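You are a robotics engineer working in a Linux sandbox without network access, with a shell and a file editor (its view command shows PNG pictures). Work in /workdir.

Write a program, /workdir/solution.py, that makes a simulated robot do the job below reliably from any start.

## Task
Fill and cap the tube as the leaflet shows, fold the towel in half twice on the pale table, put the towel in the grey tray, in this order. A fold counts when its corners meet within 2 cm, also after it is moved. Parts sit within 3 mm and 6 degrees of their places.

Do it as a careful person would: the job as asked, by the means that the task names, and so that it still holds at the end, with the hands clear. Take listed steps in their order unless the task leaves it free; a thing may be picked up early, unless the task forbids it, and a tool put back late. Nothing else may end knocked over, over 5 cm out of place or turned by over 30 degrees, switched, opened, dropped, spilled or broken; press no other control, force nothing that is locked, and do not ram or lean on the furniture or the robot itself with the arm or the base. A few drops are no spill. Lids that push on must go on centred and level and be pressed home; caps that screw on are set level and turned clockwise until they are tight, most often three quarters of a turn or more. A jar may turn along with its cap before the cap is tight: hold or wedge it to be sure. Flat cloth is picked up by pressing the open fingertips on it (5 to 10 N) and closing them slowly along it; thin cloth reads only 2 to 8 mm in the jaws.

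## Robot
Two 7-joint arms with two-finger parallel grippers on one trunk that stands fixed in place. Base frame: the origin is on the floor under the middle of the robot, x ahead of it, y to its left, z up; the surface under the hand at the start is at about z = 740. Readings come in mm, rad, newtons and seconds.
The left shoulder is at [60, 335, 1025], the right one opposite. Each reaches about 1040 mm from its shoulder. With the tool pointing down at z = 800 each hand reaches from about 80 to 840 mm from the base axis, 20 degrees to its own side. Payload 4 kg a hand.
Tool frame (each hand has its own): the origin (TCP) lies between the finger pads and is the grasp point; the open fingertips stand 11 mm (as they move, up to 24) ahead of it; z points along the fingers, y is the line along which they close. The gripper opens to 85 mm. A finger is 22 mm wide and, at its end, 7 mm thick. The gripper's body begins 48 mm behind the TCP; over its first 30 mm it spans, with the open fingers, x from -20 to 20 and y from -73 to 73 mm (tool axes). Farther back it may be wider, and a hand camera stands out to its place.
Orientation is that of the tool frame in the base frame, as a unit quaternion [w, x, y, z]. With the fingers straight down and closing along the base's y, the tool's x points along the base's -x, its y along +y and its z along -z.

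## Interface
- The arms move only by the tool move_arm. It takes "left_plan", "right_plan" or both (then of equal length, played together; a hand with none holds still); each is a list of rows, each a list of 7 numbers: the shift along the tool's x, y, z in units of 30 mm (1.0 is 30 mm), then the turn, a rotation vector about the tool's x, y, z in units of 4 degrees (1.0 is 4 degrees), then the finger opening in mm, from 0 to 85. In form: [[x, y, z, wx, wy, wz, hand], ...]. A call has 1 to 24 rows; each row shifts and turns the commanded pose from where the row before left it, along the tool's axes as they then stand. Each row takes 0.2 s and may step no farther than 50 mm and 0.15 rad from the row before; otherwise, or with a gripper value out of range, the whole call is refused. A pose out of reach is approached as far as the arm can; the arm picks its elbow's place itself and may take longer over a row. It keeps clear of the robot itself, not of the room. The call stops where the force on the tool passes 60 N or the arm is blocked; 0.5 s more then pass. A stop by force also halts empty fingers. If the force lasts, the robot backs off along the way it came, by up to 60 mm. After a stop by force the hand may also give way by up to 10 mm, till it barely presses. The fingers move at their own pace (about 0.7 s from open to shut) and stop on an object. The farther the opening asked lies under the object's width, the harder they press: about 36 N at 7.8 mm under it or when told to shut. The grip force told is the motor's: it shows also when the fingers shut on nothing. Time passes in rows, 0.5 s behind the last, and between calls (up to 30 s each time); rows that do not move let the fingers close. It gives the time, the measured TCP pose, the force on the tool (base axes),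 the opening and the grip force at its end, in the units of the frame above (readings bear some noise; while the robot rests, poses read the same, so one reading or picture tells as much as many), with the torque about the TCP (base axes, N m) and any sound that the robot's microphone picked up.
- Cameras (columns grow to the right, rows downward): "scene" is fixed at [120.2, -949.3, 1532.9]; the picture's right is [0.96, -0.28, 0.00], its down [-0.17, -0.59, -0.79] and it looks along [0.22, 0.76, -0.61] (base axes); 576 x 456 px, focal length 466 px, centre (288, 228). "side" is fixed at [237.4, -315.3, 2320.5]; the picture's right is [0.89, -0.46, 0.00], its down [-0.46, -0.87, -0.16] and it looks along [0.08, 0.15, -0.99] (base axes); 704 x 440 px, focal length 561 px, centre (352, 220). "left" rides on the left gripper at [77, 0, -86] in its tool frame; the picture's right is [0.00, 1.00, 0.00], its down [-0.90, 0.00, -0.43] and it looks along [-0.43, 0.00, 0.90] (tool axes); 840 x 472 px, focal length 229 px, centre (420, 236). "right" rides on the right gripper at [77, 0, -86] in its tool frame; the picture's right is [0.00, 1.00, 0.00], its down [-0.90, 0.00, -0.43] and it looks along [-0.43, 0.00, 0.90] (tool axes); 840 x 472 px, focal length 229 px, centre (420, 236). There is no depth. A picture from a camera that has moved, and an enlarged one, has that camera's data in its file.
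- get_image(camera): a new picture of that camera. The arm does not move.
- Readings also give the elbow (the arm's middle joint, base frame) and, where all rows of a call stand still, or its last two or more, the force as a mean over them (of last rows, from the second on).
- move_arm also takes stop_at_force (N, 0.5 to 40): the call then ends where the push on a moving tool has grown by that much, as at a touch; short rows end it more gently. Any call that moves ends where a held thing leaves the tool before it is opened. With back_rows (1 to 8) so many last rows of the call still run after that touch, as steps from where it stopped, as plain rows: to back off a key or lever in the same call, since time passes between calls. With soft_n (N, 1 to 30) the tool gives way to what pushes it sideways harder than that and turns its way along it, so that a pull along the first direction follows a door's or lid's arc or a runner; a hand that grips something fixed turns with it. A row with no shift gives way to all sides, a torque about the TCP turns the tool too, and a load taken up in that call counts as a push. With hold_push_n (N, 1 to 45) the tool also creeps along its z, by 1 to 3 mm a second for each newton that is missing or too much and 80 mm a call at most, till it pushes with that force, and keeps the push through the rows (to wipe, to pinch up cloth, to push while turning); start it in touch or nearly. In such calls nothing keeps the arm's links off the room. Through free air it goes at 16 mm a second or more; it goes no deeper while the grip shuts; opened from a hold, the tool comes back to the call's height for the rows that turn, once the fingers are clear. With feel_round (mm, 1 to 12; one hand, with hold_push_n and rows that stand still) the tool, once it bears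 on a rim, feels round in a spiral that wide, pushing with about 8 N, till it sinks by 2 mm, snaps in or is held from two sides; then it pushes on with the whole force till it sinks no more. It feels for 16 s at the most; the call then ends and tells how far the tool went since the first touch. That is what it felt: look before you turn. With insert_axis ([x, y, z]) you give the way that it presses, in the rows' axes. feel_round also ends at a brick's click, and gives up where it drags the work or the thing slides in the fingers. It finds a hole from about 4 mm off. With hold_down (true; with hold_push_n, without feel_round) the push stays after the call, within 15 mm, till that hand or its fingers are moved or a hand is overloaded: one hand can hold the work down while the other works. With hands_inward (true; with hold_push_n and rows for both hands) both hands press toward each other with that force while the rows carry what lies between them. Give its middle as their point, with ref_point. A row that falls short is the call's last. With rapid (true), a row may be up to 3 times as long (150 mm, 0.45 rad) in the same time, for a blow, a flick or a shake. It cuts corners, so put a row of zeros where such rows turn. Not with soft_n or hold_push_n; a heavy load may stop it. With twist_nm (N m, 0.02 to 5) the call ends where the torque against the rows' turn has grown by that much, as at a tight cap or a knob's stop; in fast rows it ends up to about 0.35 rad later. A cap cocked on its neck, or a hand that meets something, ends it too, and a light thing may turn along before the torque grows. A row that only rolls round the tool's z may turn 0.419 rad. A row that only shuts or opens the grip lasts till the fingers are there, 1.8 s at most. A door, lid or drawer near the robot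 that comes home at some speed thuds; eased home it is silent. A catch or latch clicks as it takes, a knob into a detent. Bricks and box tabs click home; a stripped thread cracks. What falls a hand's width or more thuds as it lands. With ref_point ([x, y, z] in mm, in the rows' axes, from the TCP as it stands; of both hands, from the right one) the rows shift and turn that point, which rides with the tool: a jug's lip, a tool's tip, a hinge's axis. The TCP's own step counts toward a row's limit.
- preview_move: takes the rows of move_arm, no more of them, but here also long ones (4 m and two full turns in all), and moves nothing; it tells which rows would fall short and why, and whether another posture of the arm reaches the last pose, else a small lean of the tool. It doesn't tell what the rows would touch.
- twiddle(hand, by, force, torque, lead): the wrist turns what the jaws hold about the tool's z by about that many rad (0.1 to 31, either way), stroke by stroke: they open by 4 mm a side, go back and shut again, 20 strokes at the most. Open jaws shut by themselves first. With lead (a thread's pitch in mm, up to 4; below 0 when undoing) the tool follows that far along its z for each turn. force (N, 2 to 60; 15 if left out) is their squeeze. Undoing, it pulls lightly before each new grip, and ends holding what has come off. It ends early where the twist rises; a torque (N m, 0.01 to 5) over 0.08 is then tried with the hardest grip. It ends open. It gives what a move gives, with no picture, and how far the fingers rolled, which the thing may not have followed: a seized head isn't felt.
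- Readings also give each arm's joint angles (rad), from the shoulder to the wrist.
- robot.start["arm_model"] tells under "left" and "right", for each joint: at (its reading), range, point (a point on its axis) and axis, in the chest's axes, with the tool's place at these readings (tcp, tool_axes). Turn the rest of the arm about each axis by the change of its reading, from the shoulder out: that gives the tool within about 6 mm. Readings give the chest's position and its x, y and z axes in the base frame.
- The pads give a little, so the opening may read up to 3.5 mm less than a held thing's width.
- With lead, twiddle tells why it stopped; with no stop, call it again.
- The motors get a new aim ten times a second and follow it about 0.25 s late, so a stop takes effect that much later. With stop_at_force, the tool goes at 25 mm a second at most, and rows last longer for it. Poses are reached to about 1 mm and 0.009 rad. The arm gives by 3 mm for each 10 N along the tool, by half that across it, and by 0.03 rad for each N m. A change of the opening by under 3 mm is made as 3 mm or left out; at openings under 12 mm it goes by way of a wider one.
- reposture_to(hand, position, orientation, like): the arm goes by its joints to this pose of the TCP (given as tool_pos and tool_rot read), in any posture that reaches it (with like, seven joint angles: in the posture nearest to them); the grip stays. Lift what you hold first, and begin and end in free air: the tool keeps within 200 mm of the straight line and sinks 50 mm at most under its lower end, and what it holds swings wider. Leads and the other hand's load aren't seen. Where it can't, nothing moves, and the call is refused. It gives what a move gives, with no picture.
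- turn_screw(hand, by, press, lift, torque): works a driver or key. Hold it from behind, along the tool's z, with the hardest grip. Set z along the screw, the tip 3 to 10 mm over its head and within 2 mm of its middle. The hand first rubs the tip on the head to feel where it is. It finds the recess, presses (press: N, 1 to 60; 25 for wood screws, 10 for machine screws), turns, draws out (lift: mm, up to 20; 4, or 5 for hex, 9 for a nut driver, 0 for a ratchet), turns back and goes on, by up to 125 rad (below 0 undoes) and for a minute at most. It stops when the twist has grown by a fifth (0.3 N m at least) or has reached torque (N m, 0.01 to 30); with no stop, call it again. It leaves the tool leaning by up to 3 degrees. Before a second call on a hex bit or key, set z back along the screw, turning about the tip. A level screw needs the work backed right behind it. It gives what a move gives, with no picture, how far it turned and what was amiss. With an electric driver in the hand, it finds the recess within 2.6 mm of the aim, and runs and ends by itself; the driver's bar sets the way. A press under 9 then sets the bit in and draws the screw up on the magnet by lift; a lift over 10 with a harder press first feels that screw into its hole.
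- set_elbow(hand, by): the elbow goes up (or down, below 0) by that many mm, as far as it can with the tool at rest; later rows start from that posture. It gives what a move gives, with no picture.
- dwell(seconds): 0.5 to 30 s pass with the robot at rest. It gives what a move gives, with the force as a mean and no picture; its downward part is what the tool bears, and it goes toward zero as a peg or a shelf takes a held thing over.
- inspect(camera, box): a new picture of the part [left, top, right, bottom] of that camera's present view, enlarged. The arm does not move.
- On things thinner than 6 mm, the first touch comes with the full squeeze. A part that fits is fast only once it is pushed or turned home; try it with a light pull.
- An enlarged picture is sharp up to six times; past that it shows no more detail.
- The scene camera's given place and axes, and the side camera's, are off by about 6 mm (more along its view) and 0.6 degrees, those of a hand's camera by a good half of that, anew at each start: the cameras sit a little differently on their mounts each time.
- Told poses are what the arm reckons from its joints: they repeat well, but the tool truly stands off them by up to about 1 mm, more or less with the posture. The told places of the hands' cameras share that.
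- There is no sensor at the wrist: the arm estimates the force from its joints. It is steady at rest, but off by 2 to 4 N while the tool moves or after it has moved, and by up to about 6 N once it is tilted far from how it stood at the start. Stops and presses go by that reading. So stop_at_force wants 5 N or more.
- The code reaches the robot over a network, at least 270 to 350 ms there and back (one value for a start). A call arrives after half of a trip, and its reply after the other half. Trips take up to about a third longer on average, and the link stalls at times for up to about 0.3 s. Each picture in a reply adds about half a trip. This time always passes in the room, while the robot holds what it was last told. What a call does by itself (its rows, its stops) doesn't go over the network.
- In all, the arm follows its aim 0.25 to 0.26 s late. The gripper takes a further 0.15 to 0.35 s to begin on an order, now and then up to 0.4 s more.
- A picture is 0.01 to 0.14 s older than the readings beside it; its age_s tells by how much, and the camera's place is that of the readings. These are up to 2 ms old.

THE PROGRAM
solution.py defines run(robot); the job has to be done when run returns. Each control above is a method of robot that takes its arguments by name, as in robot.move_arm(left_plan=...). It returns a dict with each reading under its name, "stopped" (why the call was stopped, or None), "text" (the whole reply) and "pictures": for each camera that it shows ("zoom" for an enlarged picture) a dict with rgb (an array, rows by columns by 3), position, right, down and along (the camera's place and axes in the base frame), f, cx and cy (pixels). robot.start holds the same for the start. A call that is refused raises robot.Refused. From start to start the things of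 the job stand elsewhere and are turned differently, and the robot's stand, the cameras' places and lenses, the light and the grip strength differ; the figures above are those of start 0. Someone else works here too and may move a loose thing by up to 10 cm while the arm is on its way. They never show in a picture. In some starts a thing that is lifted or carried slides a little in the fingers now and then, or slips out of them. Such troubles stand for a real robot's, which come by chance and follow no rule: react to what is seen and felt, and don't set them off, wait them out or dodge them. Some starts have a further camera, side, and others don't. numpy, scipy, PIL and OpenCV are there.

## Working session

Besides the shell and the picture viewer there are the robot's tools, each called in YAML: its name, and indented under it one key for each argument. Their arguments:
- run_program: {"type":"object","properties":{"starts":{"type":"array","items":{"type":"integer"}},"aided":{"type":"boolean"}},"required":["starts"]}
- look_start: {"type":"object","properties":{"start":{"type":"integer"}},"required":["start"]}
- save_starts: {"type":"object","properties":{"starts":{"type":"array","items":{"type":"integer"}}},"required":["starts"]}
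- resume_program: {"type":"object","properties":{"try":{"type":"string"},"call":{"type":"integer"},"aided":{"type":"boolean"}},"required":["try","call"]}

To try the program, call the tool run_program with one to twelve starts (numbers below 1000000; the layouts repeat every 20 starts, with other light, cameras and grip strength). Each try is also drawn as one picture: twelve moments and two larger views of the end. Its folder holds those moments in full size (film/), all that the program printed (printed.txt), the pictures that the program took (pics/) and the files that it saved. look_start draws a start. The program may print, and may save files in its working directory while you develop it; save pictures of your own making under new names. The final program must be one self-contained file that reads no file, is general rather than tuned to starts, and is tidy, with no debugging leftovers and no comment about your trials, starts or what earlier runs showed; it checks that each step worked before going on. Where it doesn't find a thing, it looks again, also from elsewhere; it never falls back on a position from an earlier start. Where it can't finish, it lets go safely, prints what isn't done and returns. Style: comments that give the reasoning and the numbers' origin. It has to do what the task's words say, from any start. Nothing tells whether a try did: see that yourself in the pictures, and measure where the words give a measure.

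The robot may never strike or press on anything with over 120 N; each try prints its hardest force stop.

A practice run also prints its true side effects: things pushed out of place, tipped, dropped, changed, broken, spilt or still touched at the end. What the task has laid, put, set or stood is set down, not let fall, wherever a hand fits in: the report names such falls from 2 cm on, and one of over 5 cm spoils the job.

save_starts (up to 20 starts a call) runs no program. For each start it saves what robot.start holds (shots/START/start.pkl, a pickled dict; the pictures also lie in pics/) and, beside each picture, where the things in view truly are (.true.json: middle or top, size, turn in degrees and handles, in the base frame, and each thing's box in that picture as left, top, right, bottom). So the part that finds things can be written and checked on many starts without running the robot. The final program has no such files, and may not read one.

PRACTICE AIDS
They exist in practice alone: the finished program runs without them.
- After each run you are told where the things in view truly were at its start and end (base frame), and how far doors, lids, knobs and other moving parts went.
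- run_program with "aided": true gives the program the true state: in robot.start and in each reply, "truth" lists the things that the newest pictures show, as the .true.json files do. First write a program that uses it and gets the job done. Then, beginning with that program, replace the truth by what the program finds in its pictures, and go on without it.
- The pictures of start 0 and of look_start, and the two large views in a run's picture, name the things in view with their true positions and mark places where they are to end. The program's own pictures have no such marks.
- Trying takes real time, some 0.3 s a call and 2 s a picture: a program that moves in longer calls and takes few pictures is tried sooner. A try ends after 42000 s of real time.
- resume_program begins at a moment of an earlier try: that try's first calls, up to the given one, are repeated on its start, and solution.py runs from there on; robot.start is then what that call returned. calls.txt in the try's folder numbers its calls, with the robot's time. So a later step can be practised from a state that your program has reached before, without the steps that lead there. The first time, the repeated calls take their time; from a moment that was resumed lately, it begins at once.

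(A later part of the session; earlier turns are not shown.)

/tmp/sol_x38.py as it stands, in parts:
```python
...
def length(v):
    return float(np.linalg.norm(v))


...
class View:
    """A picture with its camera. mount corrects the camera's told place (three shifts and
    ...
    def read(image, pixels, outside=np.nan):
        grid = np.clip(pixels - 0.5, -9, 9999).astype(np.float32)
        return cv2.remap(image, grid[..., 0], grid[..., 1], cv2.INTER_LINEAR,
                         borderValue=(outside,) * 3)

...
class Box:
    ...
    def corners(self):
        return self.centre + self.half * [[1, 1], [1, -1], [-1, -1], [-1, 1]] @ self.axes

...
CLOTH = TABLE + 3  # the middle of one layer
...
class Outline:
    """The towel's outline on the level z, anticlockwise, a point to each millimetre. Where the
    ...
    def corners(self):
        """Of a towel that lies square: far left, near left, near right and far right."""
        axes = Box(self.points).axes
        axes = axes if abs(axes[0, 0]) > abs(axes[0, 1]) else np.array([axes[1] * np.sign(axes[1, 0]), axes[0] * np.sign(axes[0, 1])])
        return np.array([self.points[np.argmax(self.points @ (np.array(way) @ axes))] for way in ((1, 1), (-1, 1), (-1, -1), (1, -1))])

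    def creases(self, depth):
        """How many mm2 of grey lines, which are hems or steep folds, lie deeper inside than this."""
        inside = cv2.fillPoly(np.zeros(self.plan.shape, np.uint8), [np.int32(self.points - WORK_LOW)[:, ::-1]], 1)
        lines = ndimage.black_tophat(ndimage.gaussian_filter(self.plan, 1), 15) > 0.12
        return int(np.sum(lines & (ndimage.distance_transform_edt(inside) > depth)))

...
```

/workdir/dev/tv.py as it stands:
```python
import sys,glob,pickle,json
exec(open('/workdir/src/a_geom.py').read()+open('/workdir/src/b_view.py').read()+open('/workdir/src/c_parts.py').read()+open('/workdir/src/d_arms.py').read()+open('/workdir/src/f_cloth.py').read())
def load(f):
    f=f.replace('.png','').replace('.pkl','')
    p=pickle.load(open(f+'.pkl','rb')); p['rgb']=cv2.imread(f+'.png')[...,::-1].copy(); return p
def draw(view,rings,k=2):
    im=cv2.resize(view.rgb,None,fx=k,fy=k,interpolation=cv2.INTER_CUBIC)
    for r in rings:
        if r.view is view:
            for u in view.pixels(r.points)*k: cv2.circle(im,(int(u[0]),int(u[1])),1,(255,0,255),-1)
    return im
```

```bash
cd /workdir; grep -h -o -E "@(amiss|AMISS|SHORT) [^|]*|GAP.*|EXC.*" runs/03[678]_start*/log.txt runs/042_start*/log.txt | sed 's/[0-9.-]\+/N/g' | sort | uniq -c | sort -rn | head -20; echo; for d in runs/03[678]_start* runs/042_start*; do awk -v d=$d '/@landed/{ if ($0 ~ /None/ || gsub(/ C>/," C>")<2) s=s"x"; else s=s"o"} /@FOLD1|AMISS/{ if(s!="") printf "%s ", s; s=""}' $d/log.txt; done; echo; for d in runs/03[678]_start* runs/042_start*; do awk '/@sheet/{ if ($0 ~ / C> /) s=s"o"; else s=s"x"} /@heap|tailend/{ if(s!="") printf "%s ", s; s=""}' $d/log.txt; done; echo; python dev/tailstats.py 042 | tail -30
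```

```text
     16 @AMISS forced 
     12 @SHORT None 
     11 @amiss a pose was out of reach 
      6 @AMISS the towel does not lie folded edge on edge 
      3 @AMISS both layers of the edge could not be taken 
      2 @SHORT stopped in row N (right hand): the held thing left the tool; the commanded pose is now the measured one 
      1 @amiss stopped in row N (right hand): the held thing left the tool; the commanded pose is now the measured one 
      1 @SHORT stopped in row N (left hand): the held thing left the tool; the commanded pose is now the measured one 
      1 @AMISS the lower hem did not land flat 
      1 @AMISS stopped in row N (right hand): the held thing left the tool; the commanded pose is now the measured one 
      1 @AMISS stopped in row N (left hand): the held thing left the tool; the commanded pose is now the measured one 
      1 @AMISS a pose was out of reach 

oo oo oo oo oo oo oo oo oo oo oo oo oo oo oo oo oo oo oo oo oo oo oo oo oo oo oo oo oo oo oo oo oo oo oo xxx oo oo oo oo oo oo oo oo 
xx xx xx o o xx o o o xx xx o xx xx o xx xx o o o o o o xx o o o o xx xx o o o o xx o o xx xx xx xx o o o o o xx xx o o o xx xx 
    t406 #162 HEM 3.1 3.1 FOLDING FOLD1 TRAY t564 AMISS:the towel does not lie f 
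    t584 #245 DBL
042_start72 
    t52 #27 P[c3 15 w3.1] |e246 (-250 z282 f252/58 f252/44 N220/2) L4.4 T372.2 sheet+ 
    t140 #62 HEM 4.4 4.4 FOLDING FOLD1 TRAY t299 AMISS:forced | 284,-471,10 284 
    t331 #150 DBL P[c2 21 w0.0] P[c2 11 w4.8] |e239 (-118 z250 N243/35 f189/10) L4.1 T449.8 |e257 (-76 z252) |e261 (-158 z249 N221/1 f270/27) L4.4 T400.3 sheet+ 
    t496 #214 HEM 4.4 4.4 FOLDING FOLD1
042_start73 
    t51 #25 P[c3 22 w3.6] |e278 (-250 z266 D282/22) |e259 (-208 z267 f170/5 f263/54 f263/50) L6.5 |e283 (-290 z266 f265/6 D289/22) |e260 (-160 z268 f221/12 f267/12) L4.7 T401.1 sheet+ 
    t234 #93 HEM 2.9 4.3 L4.3 FOLDING FOLD1 TRAY t412 AMISS:forced | 325,-403,13 314 
    t444 #188 DBL P[c3 31 w8.6] |e228 (-113 z237 f222/13 f199/0) L4.7 T447.0 |e279 (-71 z230 f286/19 f286/56) |e205 (-153 z223 f216/10) L9.7 |e296 (-23 z227 D302/51 D302/39)
042_start75 
    t49 #25 P[c3 11 w4.0] |e254 (-250 z284 N204/12) L4.3 T388.8 sheet+ 
    t132 #59 HEM 4.3 4.3 FOLDING FOLD1 TRAY t295 AMISS:forced | 312,-427,11 317 
    t327 #146 DBL P[c2 28 w4.3] |e182 (-110 z240 D190/33 f195/18) L8.9 |e212 (-67 z240 D217/45 D217/56 f140/11) L7.9 |e237 (-150 z238 N159/28 f253/47 f253/44) 
    t456 #200 P[c0 74 w7.9] |e187 (-70 z219 D135/13) |e181 (-28 z217 D193/21) L4.3 T422.9 sheet- sheet- |e186 (-110 z212 f171/19 N227/52 N227/32) L4.3
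042_start77 
    t64 #28 P[c3 21 w4.4] |e236 (-250 z270 f246/16) L4.4 T448.0 |e229 (-208 z273 N199/1) L4.8 T352.3 sheet- sheet- |e237 (-290 z273 N210/20 D236/12 f244/17) L2.2 T394.8 sheet+ 
    t277 #108 HEM 3.0 4.1 L3.0 L3.0 L3.3 FOLDING FOLD1 TRAY t506 AMISS:forced | 343,-338,13 341 
    t538 #224 DBL P[c3 37 w5.9] |e298 (-107 z224 D306/11) |e317 (-65 z219 D322/18)
042_start78 
    t46 #24 P[c3 24 w4.4] |e226 (-250 z267 f223/13) L10.4 |e235 (-208 z269 f251/24) L4.4 T449.1 |e228 (-290 z270 N199/8) L4.4 T383.7 sheet+ 
    t227 #94 HEM 4.0 4.8 FOLDING FOLD1 TRAY t378 AMISS:forced | 290,-436,14 285 
    t409 #180 DBL P[c3 30 w8.4] P[c3 30 w10.8] P[c0 22 w10.8] P[c0 28 w3.6] |e293 (-117 z233 f308/26 N274/1) AMISS:stopped in row 8 (right  
    t500 #226 P[c1 40 w12.4] |e205 (-70 z225 f217/28 N206/7) L3.6 T435.7 |e286 (-28 z182 f254/1)
042_start80 
    t46 #24 P[c3 14 w2.8] |e221 (-250 z283 f210/8) L5.2 |e228 (-208 z285 N207/0) L4.4 T374.2 sheet+ 
    t188 #78 HEM 4.4 4.0 FOLDING FOLD1 TRAY t338 AMISS:forced | 320,-448,10 323 
    t369 #164 DBL P[c2 35 w4.4] |e190 (-113 z213 N196/53 N196/35 f150/3) L4.4 T407.5 sheet- sheet- |e222 (-71 z218 f230/50 f230/55 f168/1) L5.2 T431.1 sheet- sheet- |e270 (-153 z220 f273/17) 
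    t561 #239 P[c0 59 w5.6]
```

```bash
cd /workdir; sed -n 110,170p src/b_view.py; cat src/c_parts.py
```

```text
        self.normal = normal / scale[:, None]

    def misfit(self, ring):
        """How far (mm) the edges found for this ring lie from another one."""
        return ((ring.view.pixels(ring.points) - self.found) * self.normal).sum(axis=1)[self.usable]


def ring_votes(plan, radius, faint):
    """At each cell of a map, the share of a ring around it on which the map falls outward.
    Slopes above `faint` (per mm) all count alike, so a whole weak ring beats a crisp arc."""
    gx, gy = np.nan_to_num(np.gradient(cv2.GaussianBlur(plan, (0, 0), 1.5)))
    size = np.maximum(np.hypot(gx, gy), faint)
    x, y = np.mgrid[-50:51, -50:51]
    r = np.maximum(np.hypot(x, y), 1)
    band = abs(r - radius) < 1.5
    return -sum(cv2.filter2D(g / size, -1, (band * d / r / band.sum()).astype(np.float32))
                for g, d in ((gx, x), (gy, y)))


def line_votes(plan, radius, faint):
    """The same for a thin bright ring: the share of it that stands above the map 3 mm to
    either side. The edge of a solid thing earns nothing."""
    def shifted(image, by):
        return cv2.warpAffine(image, np.float32([[1, 0, -by[1]], [0, 1, -by[0]]]), image.shape[::-1])

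    plan = cv2.GaussianBlur(np.nan_to_num(plan, nan=9), (0, 0), 0.8)
    total = 0
    for angle in np.arange(0, 180, 7.5):
        out, along = toward(angle), toward(angle + 90)
        line = (plan + shifted(plan, 2 * along) + shifted(plan, -2 * along)) / 3
        crest = np.clip((line - np.maximum(shifted(line, 3 * out), shifted(line, -3 * out)) - 0.002) / faint, 0, 1)
        crest = np.maximum(shifted(crest, out), shifted(crest, -out))  # a millimetre of leeway
        total = total + shifted(crest, radius * out) + shifted(crest, -radius * out)
    return total / 48


def fit_rings(rings_of, guess, spread, reaches=(6, 3, 2)):
    """Fits the figures of a model, rings_of(figures), to the edges in its pictures. Each figure
    is held to its guess by its spread. Returns them and the share of the rings that was seen."""
    guess = np.array(guess, float)
    figures = guess.copy()
    for reach in reaches:
        seen = rings_of(figures)
        for ring in seen:
            ring.find_edges(reach)

        def misfit(trial):
            off = np.concatenate([a.misfit(b) for a, b in zip(seen, rings_of(trial))])
            # The logarithm lets stray edges go; neighbouring points err alike, hence the third.
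            soft = np.sign(off) * np.sqrt(np.log1p((off / (0.25 * reach)) ** 2))
            return np.concatenate([soft / 3, (trial - guess) / spread])

        figures = least_squares(misfit, figures, x_scale=spread, max_nfev=15).x
    shares = [np.sum(abs(a.misfit(b)) < 0.8) / len(a.points) for a, b in zip(seen, rings_of(figures))]
    return figures, np.array(shares)


# ---------------------------------------------------------------- tube, shuttles and cap

BOARD = TABLE + 8  # the top of the board that the parts stand on
PARTS_LOW, PARTS_HIGH = np.array([150, -120]), np.array([800, 640])  # where parts are looked for


class Part:
    """A round thing, given by the middle of its foot and its axis. Parts that stand half off
    the board lean by up to 15 degrees. Sizes were measured in enlarged pictures."""

    def __init__(self, foot, axis=UP):
        self.foot, self.axis, self.seen = np.array(foot, float), unit(axis), 0.0

    @property
    def top(self):
        return self.foot + self.HEIGHT * self.axis

    @property
    def tilt(self):
        return angle_between(self.axis, UP)

    def outline(self, view, margin=0):
        """The pixels that the part covers in a picture."""
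        rings = [Ring(view, None, centre, self.axis, radius + margin).points
                 for centre, radius in ((self.foot, self.RADIUS), (self.top, self.TOP_RADIUS))]
        hull = cv2.convexHull(np.int32(np.clip(view.pixels(np.vstack(rings)), -3000, 3000)))
        return cv2.fillConvexPoly(np.zeros(view.rgb.shape[:2], np.uint8), hull, 1) > 0

    def fitted(self, views, height_spread=4.0, tilt_spread=8.0):
        """This part, shifted and tilted till its rings lie on the edges in the views."""
        def part(figures):
            return type(self)(self.foot + figures[:3], turn([*figures[3:], 0]) @ self.axis)

        from_above = [angle_between(view.eye - self.top, self.axis) < 8 for view in views]
        figures, shares = fit_rings(
            lambda f: [ring for view, whole in zip(views, from_above)
                       for ring in part(f).rings(view, 180 if whole else 100)],
            np.zeros(5), [10, 10, height_spread, tilt_spread, tilt_spread])
        result = part(figures)
        result.shares = shares.reshape(len(views), -1).mean(axis=0)
        result.seen = result.shares.min()
        return result


class Shuttle(Part):
    HEIGHT, RADIUS, TOP_RADIUS = 71.8, 31.7, 12.6  # the top is the middle of the cork's dome

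    def rings(self, view, arc):
        return [Ring(view, "yellow", self.foot, self.axis, self.RADIUS, view.eye - self.foot, arc),
                Ring(view, "blue", self.top, view.eye - self.top, self.TOP_RADIUS, self.axis, arc)]


class HeldShuttle(Shuttle):
    """Between the pads the cork is hidden and dark; the lower edge of its band still shows."""

    def rings(self, view, arc):
        side = view.eye - self.foot
        return [Ring(view, "yellow", self.foot, self.axis, self.RADIUS, side, arc),
                Ring(view, "green", self.foot + 58.8 * self.axis, self.axis, 13.3, side, 55)]


class Tube(Part):
    HEIGHT, RADIUS, TOP_RADIUS = 179.0, 37.5, 37.5

    def rings(self, view, arc):
        side = view.eye - self.foot
        return [Ring(view, "clear", self.top, self.axis, self.RADIUS, side, arc),
                Ring(view, "clear", self.foot + 2 * self.axis, self.axis, self.RADIUS, side, arc)]


class Cap(Part):
    HEIGHT, RADIUS, TOP_RADIUS = 9.0, 41.0, 41.0  # of the disc; the handle on it is 10 mm thick and ends at 27 mm

    def rings(self, view, arc):
        side = view.eye - self.foot
        off_axis = length(np.cross(side, self.axis))
        # The outline is the upper edge, but for the stretch where the camera sees the side.
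        wall = np.degrees(np.arccos(self.RADIUS / max(off_axis, self.RADIUS + 0.1)))
        return [Ring(view, "blue", self.top, self.axis, self.RADIUS, -side, 180 - wall),
                Ring(view, "blue", self.foot if wall > 10 else self.top, self.axis, self.RADIUS, side, max(wall, 10))]

    def bar_heading(self, view):
        """The way that the handle runs: most of the shading near the middle changes across it."""
        low = np.round(self.top[:2]) - 22
        patch = view.plan(view.logs[..., 2], self.top[2] + 14, low, low + 45)
        gx, gy = np.nan_to_num(np.gradient(cv2.GaussianBlur(patch, (0, 0), 0.8)))
        middle = np.hypot(*np.ogrid[-22:23, -22:23]) < 14
        return np.degrees(np.angle(((gx + 1j * gy)[middle] ** 2).sum())) / 2 + 90


def votes(view, channel, z, radius, faint):
    return ring_votes(view.plan(getattr(view, channel), z, PARTS_LOW, PARTS_HIGH), radius, faint)


def best_near(response, spot, radius, least=0):
    """The highest cell of a map of the parts' area within radius of a spot."""
    x, y = np.ogrid[PARTS_LOW[0]:PARTS_HIGH[0], PARTS_LOW[1]:PARTS_HIGH[1]]
    distance = np.hypot(x - spot[0], y - spot[1])
    near = np.where((least <= distance) & (distance <= radius), response, -np.inf)
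    return PARTS_LOW + np.unravel_index(near.argmax(), near.shape)


def find_shuttles(view):
    """Yellow discs at the height of the board, each with a cork above it."""
    skirts = votes(view, "yellow", BOARD, Shuttle.RADIUS, 0.08)
    corks = votes(view, "blue", BOARD + Shuttle.HEIGHT, Shuttle.TOP_RADIUS, 0.03)
    found = []
    for cell in np.argwhere((skirts == ndimage.maximum_filter(skirts, 61)) & (skirts > 0.4)):
        foot = at(PARTS_LOW + cell, BOARD)
        found.append(Shuttle(foot, at(best_near(corks, foot, 22) - foot[:2], Shuttle.HEIGHT)))
    return found


def find_fallen(view, known, board):
    """Shuttles that lie on their sides: yellow that no known part accounts for, with a cork
    about 50 mm from its middle."""
    yellow, cork_like = view.is_yellow.copy(), view.blue.copy()
    for part in known:
        yellow[part.outline(view, 5)] = False
        if isinstance(part, Shuttle):
            cork_like[part.outline(view, 3)] = np.nan
    skirts = view.plan(np.float32(yellow), TABLE + 30, PARTS_LOW, PARTS_HIGH, 0) > 0.5
    skirts = ndimage.binary_opening(ndimage.binary_closing(skirts, iterations=4), iterations=4)
    corks = ring_votes(view.plan(cork_like, TABLE + 16, PARTS_LOW, PARTS_HIGH), Shuttle.TOP_RADIUS, 0.03)
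    found = []
    for cells in patches(skirts, PARTS_LOW):
        middle = cells.mean(axis=0)
        cork = best_near(corks, middle, 70, 35)
        if len(cells) > 900 and corks[tuple(cork - PARTS_LOW)] > 0.35:
            under_cork, under_skirt = (BOARD if board.distance(p) < 0 else TABLE for p in (cork, middle + (middle - cork) / 2))
            top = view.on_level(view.pixels(at(cork, TABLE + 16)), under_cork + Shuttle.TOP_RADIUS)
            way = unit((top - view.on_level(view.pixels(at(middle, TABLE + 30)), under_skirt + 27))[:2])
            foot = at(top[:2] - 69.3 * way, under_skirt + 30.6)  # on the skirt's edge and the cork
            found.append(Shuttle(foot, top - foot))
    return found


def is_cap(view):
    """The cells of the map that lie well inside a patch of the cap's strong blue."""
    blue = np.minimum(view.blue - np.median(view.blue) - 0.4, view.logs[..., 2] - view.logs[..., 1] - 0.05)
    return ndimage.uniform_filter((view.plan(blue, BOARD + Cap.HEIGHT, PARTS_LOW, PARTS_HIGH, 0) > 0) * 1.0, 41) > 0.8


def find_cap(view):
    """The large blue disc at the height of the board, or None."""
    disc = votes(view, "blue", BOARD + Cap.HEIGHT, Cap.RADIUS, 0.1) * is_cap(view)
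    return Cap(at(best_near(disc, PARTS_LOW, np.inf), BOARD)) if disc.max() > 0.35 else None


def find_tube(views):
    """Clear plastic greys the wood behind it, most along the rim and at the floor. Returns the
    likeliest tube and its score: things that are no tube reach 0.7 at the most."""
    scores = []
    for view in views:
        feet = votes(view, "blue", BOARD + 2, Tube.RADIUS - 1, 0.03)
        feet[is_cap(view)] = 0
        rims = line_votes(view.plan(view.blue, BOARD + Tube.HEIGHT - 2, PARTS_LOW, PARTS_HIGH), Tube.RADIUS - 1.2, 0.015)
        # The floor lies under the rim, or up to 40 mm aside if the tube leans.
        scores.append((rims + np.maximum(ndimage.maximum_filter(feet, 9), ndimage.maximum_filter(feet, 81) - 0.1) / 2, feet))
    score, feet = max(scores, key=lambda pair: pair[0].max())
    rim = best_near(score, PARTS_LOW, np.inf)
    foot = best_near(feet, rim, 45)
    foot = foot if feet[tuple(foot - PARTS_LOW)] > 0.4 else rim
    return Tube(at(foot, BOARD), at(rim - foot, Tube.HEIGHT)), score.max()


def camera_mount(sightings):
    """How a hand's camera truly sits: the correction that makes views taken with the wrist
    turned different ways agree. Each sighting is a view and a thing's marks as it shows them."""
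    if not sightings:
        return np.zeros(6)
    firsts = np.array([points[0] for _, points in sightings])
    same = np.linalg.norm(firsts[:, None] - firsts, axis=2) < 30
    marks = [(view, view.pixels(points), points[:, 2:]) for view, points in sightings]
    spread = np.array([3, 3, 5, 0.4, 0.4, 0.4])  # the stated error of a hand's camera

    def misfit(mount):
        for view, _ in sightings:
            view.remount(mount)
        spots = np.array([view.on_level(pixels, z)[:, :2].ravel() for view, pixels, z in marks])
        means = same @ spots / same.sum(axis=1)[:, None]
        return np.concatenate([(spots - means).ravel() / 0.7, mount / spread])

    mount = least_squares(misfit, np.zeros(6), loss="soft_l1").x
    misfit(mount)
    return mount


class Box:
    """A rectangle on the table, its first side the long one."""

    def __init__(self, points):
        centre, size, angle = cv2.minAreaRect(np.float32(points))
        along = toward(angle if size[0] > size[1] else angle + 90)
        along = along if along[0] > 0 else -along
        self.centre, self.half = np.array(centre), np.array([max(size), min(size)]) / 2
        self.axes = np.array([along, [-along[1], along[0]]])

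    @property
    def corners(self):
        return self.centre + self.half * [[1, 1], [1, -1], [-1, -1], [-1, 1]] @ self.axes

    def distance(self, points):
        """From the outline; below 0 inside."""
        out = abs((np.asarray(points)[..., :2] - self.centre) @ self.axes.T) - self.half
        return np.linalg.norm(np.maximum(out, 0), axis=-1) + np.minimum(out.max(axis=-1), 0)


def patches(mask, low):
    """The cells of each connected patch of a map, the largest patch first."""
    labels, count = ndimage.label(mask)
    sizes = np.bincount(labels.ravel())[1:]
    return [np.argwhere(labels == i + 1) + low for i in np.argsort(-sizes)[:6]]


def find_board(view):
    """Wood that is browner than the pale table, in a patch of about 310 by 190 mm, or None."""
    red, green, blue = np.moveaxis(view.plan(view.logs, BOARD, PARTS_LOW, PARTS_HIGH), -1, 0)
    warmth = red - green - np.nanmedian(red - green)
    brown = (warmth > 0.09) & (warmth < 0.45) & (green - blue > 0.15)
    brown = ndimage.binary_closing(ndimage.binary_opening(brown, iterations=2), iterations=3)
    boxes = (Box(cells) for cells in patches(brown, PARTS_LOW))
    return next((box for box in boxes if abs(box.half - [155, 95]).max() < 15), None)
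```

```bash
cd /workdir; cp src/g_towel.py dev/g_towel_v042.py; cp src/e_tube.py dev/e_tube_v036.py; cat > /tmp/cr.py <<'E'
exec(open('/workdir/dev/tv.py').read())
import re
for d in sorted(glob.glob('/workdir/runs/03[678]_start*')+glob.glob('/workdir/runs/042_start*')):
    for l in open(d+'/log.txt'):
        m=re.match(r'#(\d+) t\d+ corners.*sides \[ *([\d.]+) +([\d.]+)',l)
        if not m: continue
        f=d+'/%03d_right'%int(m.group(1))
        try: p=load(f)
        except Exception: continue
        T=[t for t in p['truth'] if t['name']=='towel']
        if not T: continue
        C=np.array(T[0]['own_corners'],float); half=float(m.group(3))>200
        o=Outline(View(p),CLOTH+(2 if half else 15))
        if half:
            i=np.argsort(C[:,1]); gap='%d %d'%(length((C[i[2]]-C[i[3]])[:2]),length((C[i[0]]-C[i[1]])[:2]))
        else: gap='%d'%max(length((a-b)[:2]) for a in C for b in C)
        print('HALF' if half else 'PACK',d[-11:],gap,[o.creases(k) for k in (16,20,24)])
E
python /tmp/cr.py | sort | awk '{printf "%s%s", $0, (NR%2?"\t\t":"\n")}'
```

```text
HALF 036_start60 12 19 [0, 0, 0]		HALF 036_start62 15 16 [0, 0, 0]
HALF 036_start64 19 22 [157, 142, 124]		HALF 036_start65 15 21 [0, 0, 0]
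HALF 036_start67 61 71 [1762, 1691, 1625]		HALF 036_start68 14 15 [0, 0, 0]
HALF 036_start69 16 20 [0, 0, 0]		HALF 036_start70 9 18 [0, 0, 0]
HALF 036_start72 9 27 [0, 0, 0]		HALF 037_start71 68 51 [1584, 1496, 1402]
HALF 037_start74 7 14 [0, 0, 0]		HALF 037_start75 10 14 [0, 0, 0]
HALF 037_start77 10 17 [0, 0, 0]		HALF 037_start78 10 16 [0, 0, 0]
HALF 037_start80 61 63 [591, 554, 525]		HALF 037_start81 8 19 [0, 0, 0]
HALF 037_start82 7 14 [0, 0, 0]		HALF 037_start88 54 63 [868, 806, 741]
HALF 038_start64 8 20 [0, 0, 0]		HALF 038_start66 7 11 [0, 0, 0]
HALF 038_start69 12 15 [0, 0, 0]		HALF 038_start69 5 14 [0, 0, 0]
HALF 038_start73 10 12 [1203, 1141, 1077]		HALF 038_start74 7 15 [0, 0, 0]
HALF 038_start76 11 14 [0, 0, 0]		HALF 038_start79 10 14 [0, 0, 0]
HALF 038_start80 2 22 [0, 0, 0]		HALF 038_start80 9 21 [12, 0, 0]
HALF 038_start82 11 21 [0, 0, 0]		HALF 038_start88 1 11 [0, 0, 0]
HALF 042_start61 4 14 [0, 0, 0]		HALF 042_start63 6 28 [489, 489, 489]
HALF 042_start63 7 19 [543, 406, 281]		HALF 042_start65 6 8 [0, 0, 0]
HALF 042_start67 13 22 [903, 903, 903]		HALF 042_start71 11 22 [0, 0, 0]
HALF 042_start72 4 12 [0, 0, 0]		HALF 042_start72 7 16 [61, 0, 0]
HALF 042_start73 6 10 [0, 0, 0]		HALF 042_start75 6 11 [0, 0, 0]
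HALF 042_start77 11 15 [1, 0, 0]		HALF 042_start78 5 15 [0, 0, 0]
HALF 042_start80 7 12 [0, 0, 0]		PACK 036_start64 21 [0, 0, 0]
PACK 036_start64 25 [0, 0, 0]		PACK 036_start65 142 [0, 0, 0]
PACK 036_start65 16 [0, 0, 0]		PACK 036_start68 158 [0, 0, 0]
PACK 036_start68 16 [0, 0, 0]		PACK 036_start69 14 [0, 0, 0]
PACK 036_start69 21 [0, 0, 0]		PACK 036_start72 10 [0, 0, 0]
PACK 036_start72 17 [0, 0, 0]		PACK 037_start74 19 [84, 2, 0]
PACK 037_start74 23 [0, 0, 0]		PACK 037_start74 27 [0, 0, 0]
PACK 037_start74 37 [5, 5, 0]		PACK 037_start74 68 [0, 0, 0]
PACK 037_start75 16 [50, 0, 0]		PACK 037_start75 22 [0, 0, 0]
PACK 037_start75 34 [0, 0, 0]		PACK 037_start75 46 [0, 0, 0]
PACK 037_start75 53 [0, 0, 0]		PACK 037_start77 10 [38, 0, 0]
PACK 037_start77 117 [148, 46, 1]		PACK 037_start77 12 [0, 0, 0]
PACK 037_start77 18 [0, 0, 0]		PACK 037_start77 19 [44, 23, 5]
PACK 037_start78 13 [30, 0, 0]		PACK 037_start78 166 [0, 0, 0]
PACK 037_start78 19 [0, 0, 0]		PACK 037_start80 125 [52, 0, 0]
PACK 037_start80 127 [0, 0, 0]		PACK 037_start81 134 [0, 0, 0]
PACK 037_start81 17 [0, 0, 0]		PACK 037_start81 18 [0, 0, 0]
PACK 037_start81 19 [475, 384, 356]		PACK 037_start81 33 [29, 16, 16]
PACK 037_start82 17 [180, 32, 0]		PACK 037_start82 21 [0, 0, 0]
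PACK 037_start82 63 [124, 32, 30]		PACK 038_start64 18 [0, 0, 0]
PACK 038_start66 25 [33, 0, 0]		PACK 038_start69 19 [0, 0, 0]
PACK 038_start74 9 [4, 0, 0]		PACK 038_start76 18 [0, 0, 0]
PACK 038_start79 25 [0, 0, 0]		PACK 038_start80 26 [0, 0, 0]
PACK 038_start80 34 [0, 0, 0]		PACK 038_start82 14 [51, 0, 0]
PACK 038_start88 17 [0, 0, 0]		PACK 042_start61 16 [4, 0, 0]
PACK 042_start61 23 [391, 251, 160]		PACK 042_start65 19 [12, 0, 0]
PACK 042_start65 24 [0, 0, 0]		PACK 042_start71 14 [0, 0, 0]
PACK 042_start71 23 [0, 0, 0]		PACK 042_start72 21 [39, 0, 0]
PACK 042_start72 31 [441, 441, 436]		PACK 042_start73 19 [100, 0, 0]
PACK 042_start73 24 [50, 0, 0]		PACK 042_start75 16 [259, 249, 213]
PACK 042_start75 18 [12, 0, 0]		PACK 042_start77 16 [39, 0, 0]
PACK 042_start77 22 [0, 0, 0]		PACK 042_start78 12 [0, 0, 0]
PACK 042_start78 13 [8, 0, 0]		PACK 042_start80 18 [327, 261, 192]
PACK 042_start80 20 [59, 0, 0]		
```

```bash
cd /workdir; for s in 65 68; do sed -n '/@FOLD2/,$p' runs/036_start$s/log.txt | grep -E "FOLD2|pinched|lifted|hanging|TRAY|corners|AMISS" | cut -c1-220; done; cat dev/fake.py | head -80; cat /tmp/t.py
```

```text
#259 t452 @FOLD2 | 307,58,4 295,53,5 291,53,19 298,46,0 MAX 17
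#265 t465 corners [518.2  41.1] [293.4  52.1] [289.6 -83.1] [512.9 -91.7] sides [225.  135.2 223.5 132.9] box [226.3 137.1] fill 96.1
#270 t479 @pinched right | 298,56,24 296,47,45 305,46,60 279,45,0 | r 313,0,11 w9.9/23
#271 t480 @lifted right | 303,55,43 296,47,68 303,47,78 275,48,0 | r 310,-1,35 w9.6/20
#273 t489 @hanging | 413,-367,268 406,-372,299 408,-374,308 387,-405,140 | l 401,259,303 w70.1/0 r 421,-422,267 w9.6/21
#280 t506 @TRAY | 332,-377,4 318,-385,4 304,-396,8 446,-392,3 MAX 142
#282 t508 corners [ 517.8 -338.9] [ 312.5 -388.4] [ 336.4 -507.8] [ 569.2 -481.9] sides [211.2 121.7 234.2 151.9] box [235.5 156.4] fill 84.4
#240 t425 @FOLD2 | 304,68,5 294,69,11 289,61,20 295,57,0 MAX 17
#246 t438 corners [516.2  54.4] [290.9  59.6] [293.6 -75.9] [515.7 -75.1] sides [225.4 135.5 222.1 129.5] box [225.8 136.8] fill 96.0
#250 t448 @pinched right | 300,53,24 298,54,39 302,54,52 290,39,16 | r 314,9,7 w16.3/26
#251 t449 @lifted right | 300,54,54 298,54,67 299,53,79 269,55,0 | r 311,7,35 w15.6/25
#253 t457 @hanging | 399,-377,286 402,-375,297 404,-376,308 371,-409,127 | l 400,260,303 w70.3/0 r 416,-422,267 w15.6/24
#260 t474 @TRAY | 315,-395,4 301,-399,8 298,-410,13 456,-414,4 MAX 158
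#262 t476 corners [ 508.3 -348.1] [ 305.5 -404.5] [ 334.9 -523.3] [ 567.2 -486. ] sides [210.4 122.4 235.3 149.9] box [231.2 160.6] fill 82.4
"""a kinematic stand-in for the robot with a painted towel: catches Python errors and strained poses"""
import sys,os,numpy as np,cv2
sys.path.insert(0,'/workdir'); import solution as S
from scipy.spatial.transform import Rotation as R
class Fake:
    class Refused(Exception): pass
    def __init__(s):
        s.P={'left':np.array([400,260,1070.]),'right':np.array([420,-300,1100.])}
        s.R={'left':S.Pose([0,0,0],90).axes,'right':S.Pose([0,0,0],-90).axes}; s.w={'left':85,'right':85}; s.t=0; s.poly=None; s.held=4.4
        s.tray=np.array([420,-480]); s.start=s.reply()
    def reply(s,**k):
        r=dict(time_s=s.t,stopped=None,text='',pictures={},truth=[dict(name='towel',own_corners=[[*p,743] for p in (s.poly if s.poly is not None else np.zeros((4,2)))[:4]])])
        for h in s.P:
            x,y,z,w=R.from_matrix(s.R[h]).as_quat()
            r.update({h+'_tool_pos':list(s.P[h]),h+'_tool_rot':[w,x,y,z],h+'_grip_width':max(s.w[h],s.held),h+'_gripper_force':30,h+'_force':[0,0,0],h+'_joint angles':[0.1]*7,h+'_elbow':S.SHOULDER[h]+[0,0,400]})
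        r.update(k); return r
    def move_arm(s,**k):
        for h in s.P:
            rows=k.get(h+'_plan',[]); assert len(rows)<=24; worst=0
            for r in rows:
                assert np.linalg.norm(r[:3])*30<=50 and np.linalg.norm(r[3:6])*4<=8.6*(3 if k.get('rapid') else 1) and 0<=r[6]<=85 or k.get('rapid'),r
                s.P[h]=s.P[h]+s.R[h]@np.array(r[:3])*30; s.R[h]=s.R[h]@R.from_rotvec(np.radians(4*np.array(r[3:6]))).as_matrix(); s.w[h]=r[6]
                worst=max(worst,S.strain(h,S.Pose.of(s.P[h],s.R[h],0)))
            if worst>2.5: print('STRAIN',h,round(worst,1),s.P[h].round())
        s.t+=1+0.2*len(k.get('left_plan') or k['right_plan']); return s.reply()
    def dwell(s,seconds): s.t+=seconds; return s.reply()
    def pic(s,h):
        Rm=s.R[h]; p=dict(position=s.P[h]+Rm@[77,0,-86],right=Rm@[0,1,0],down=Rm@S.unit([-.9,0,-.43]),along=Rm@S.unit([-.43,0,.9]),f=229,cx=420,cy=236,rgb=np.zeros((472,840,3),np.uint8))
        v=S.View(p); q=v.on_level(np.stack(np.meshgrid(np.arange(840)+.5,np.arange(472)+.5),-1),746)[...,:2]
        im=np.zeros((472,840,3),np.uint8)+np.uint8([220,195,150]); im[(abs(q-s.tray)<[160,105]).all(-1)]=(90,90,95)
        m=np.zeros((2000,2000),np.uint8); cv2.fillPoly(m,[np.int32(np.array(s.poly)+1000)],1); i=np.clip(np.int32(q+1000),0,1999)
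        im[m[i[...,1],i[...,0]]>0]=(70,170,155); p['rgb']=im; return p
    def get_image(s,camera): return dict(pictures={camera:s.pic(camera)},text='')
    def inspect(s,camera,box): return dict(pictures={'zoom':s.pic(camera)},text='')
def rect(x0,x1,y0,y1): return np.array([[x1,y1],[x0,y1],[x0,y0],[x1,y0]],float)
def setup(left=40):
    os.makedirs('/tmp/fk',exist_ok=True); os.chdir('/tmp/fk')
    f=Fake(); r=f
    if hasattr(S,'Rec'): r=S.REC=S.Rec(f); S.REC.f=sys.stdout; S.LIMIT[0]=1e9
    a=S.Arms(r); a.yaw={'left':90,'right':-90}
    class T: foot=np.array([520,left+130,748.])
    j=S.TowelJob(a,S.Box(rect(260,570,left+15,left+205)),T); j.tray=S.Box(rect(260,580,-585,-375)); j.far=555; j.limit=585; j.leaflet=np.array([680.,-110]),np.array([1.,0])
    return f,j
exec(open('/workdir/dev/fake.py').read())
f,j=setup(); f.poly=rect(290,566,-380,15); S.ATTEMPTS=2
j.spread()
f.poly=rect(324,550,-248,28); j.first_fold(); j.second_fold(); f.poly=rect(324,550,-108,28); f.held=13
try: j.put_in_tray()
except S.Amiss as e: print('AM',e)
f.held=4.4
f.poly=rect(310,532,-550,-412); j.lead=np.array([310,-412.]); print('---- doubled',j.doubled)
try: j.spread()
except S.Failed as e: print(e)
print('---- tail'); j.doubled=False; j.lead=None; f.poly=np.array([[400,-100],[330,-170],[380,-400],[460,-400],[470,-170.]]); S.ATTEMPTS=1
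try: j.spread()
except S.Failed as e: print(e)
print(f.t)
f.poly=rect(310,532,-550,-412); S.tamp(j)
```

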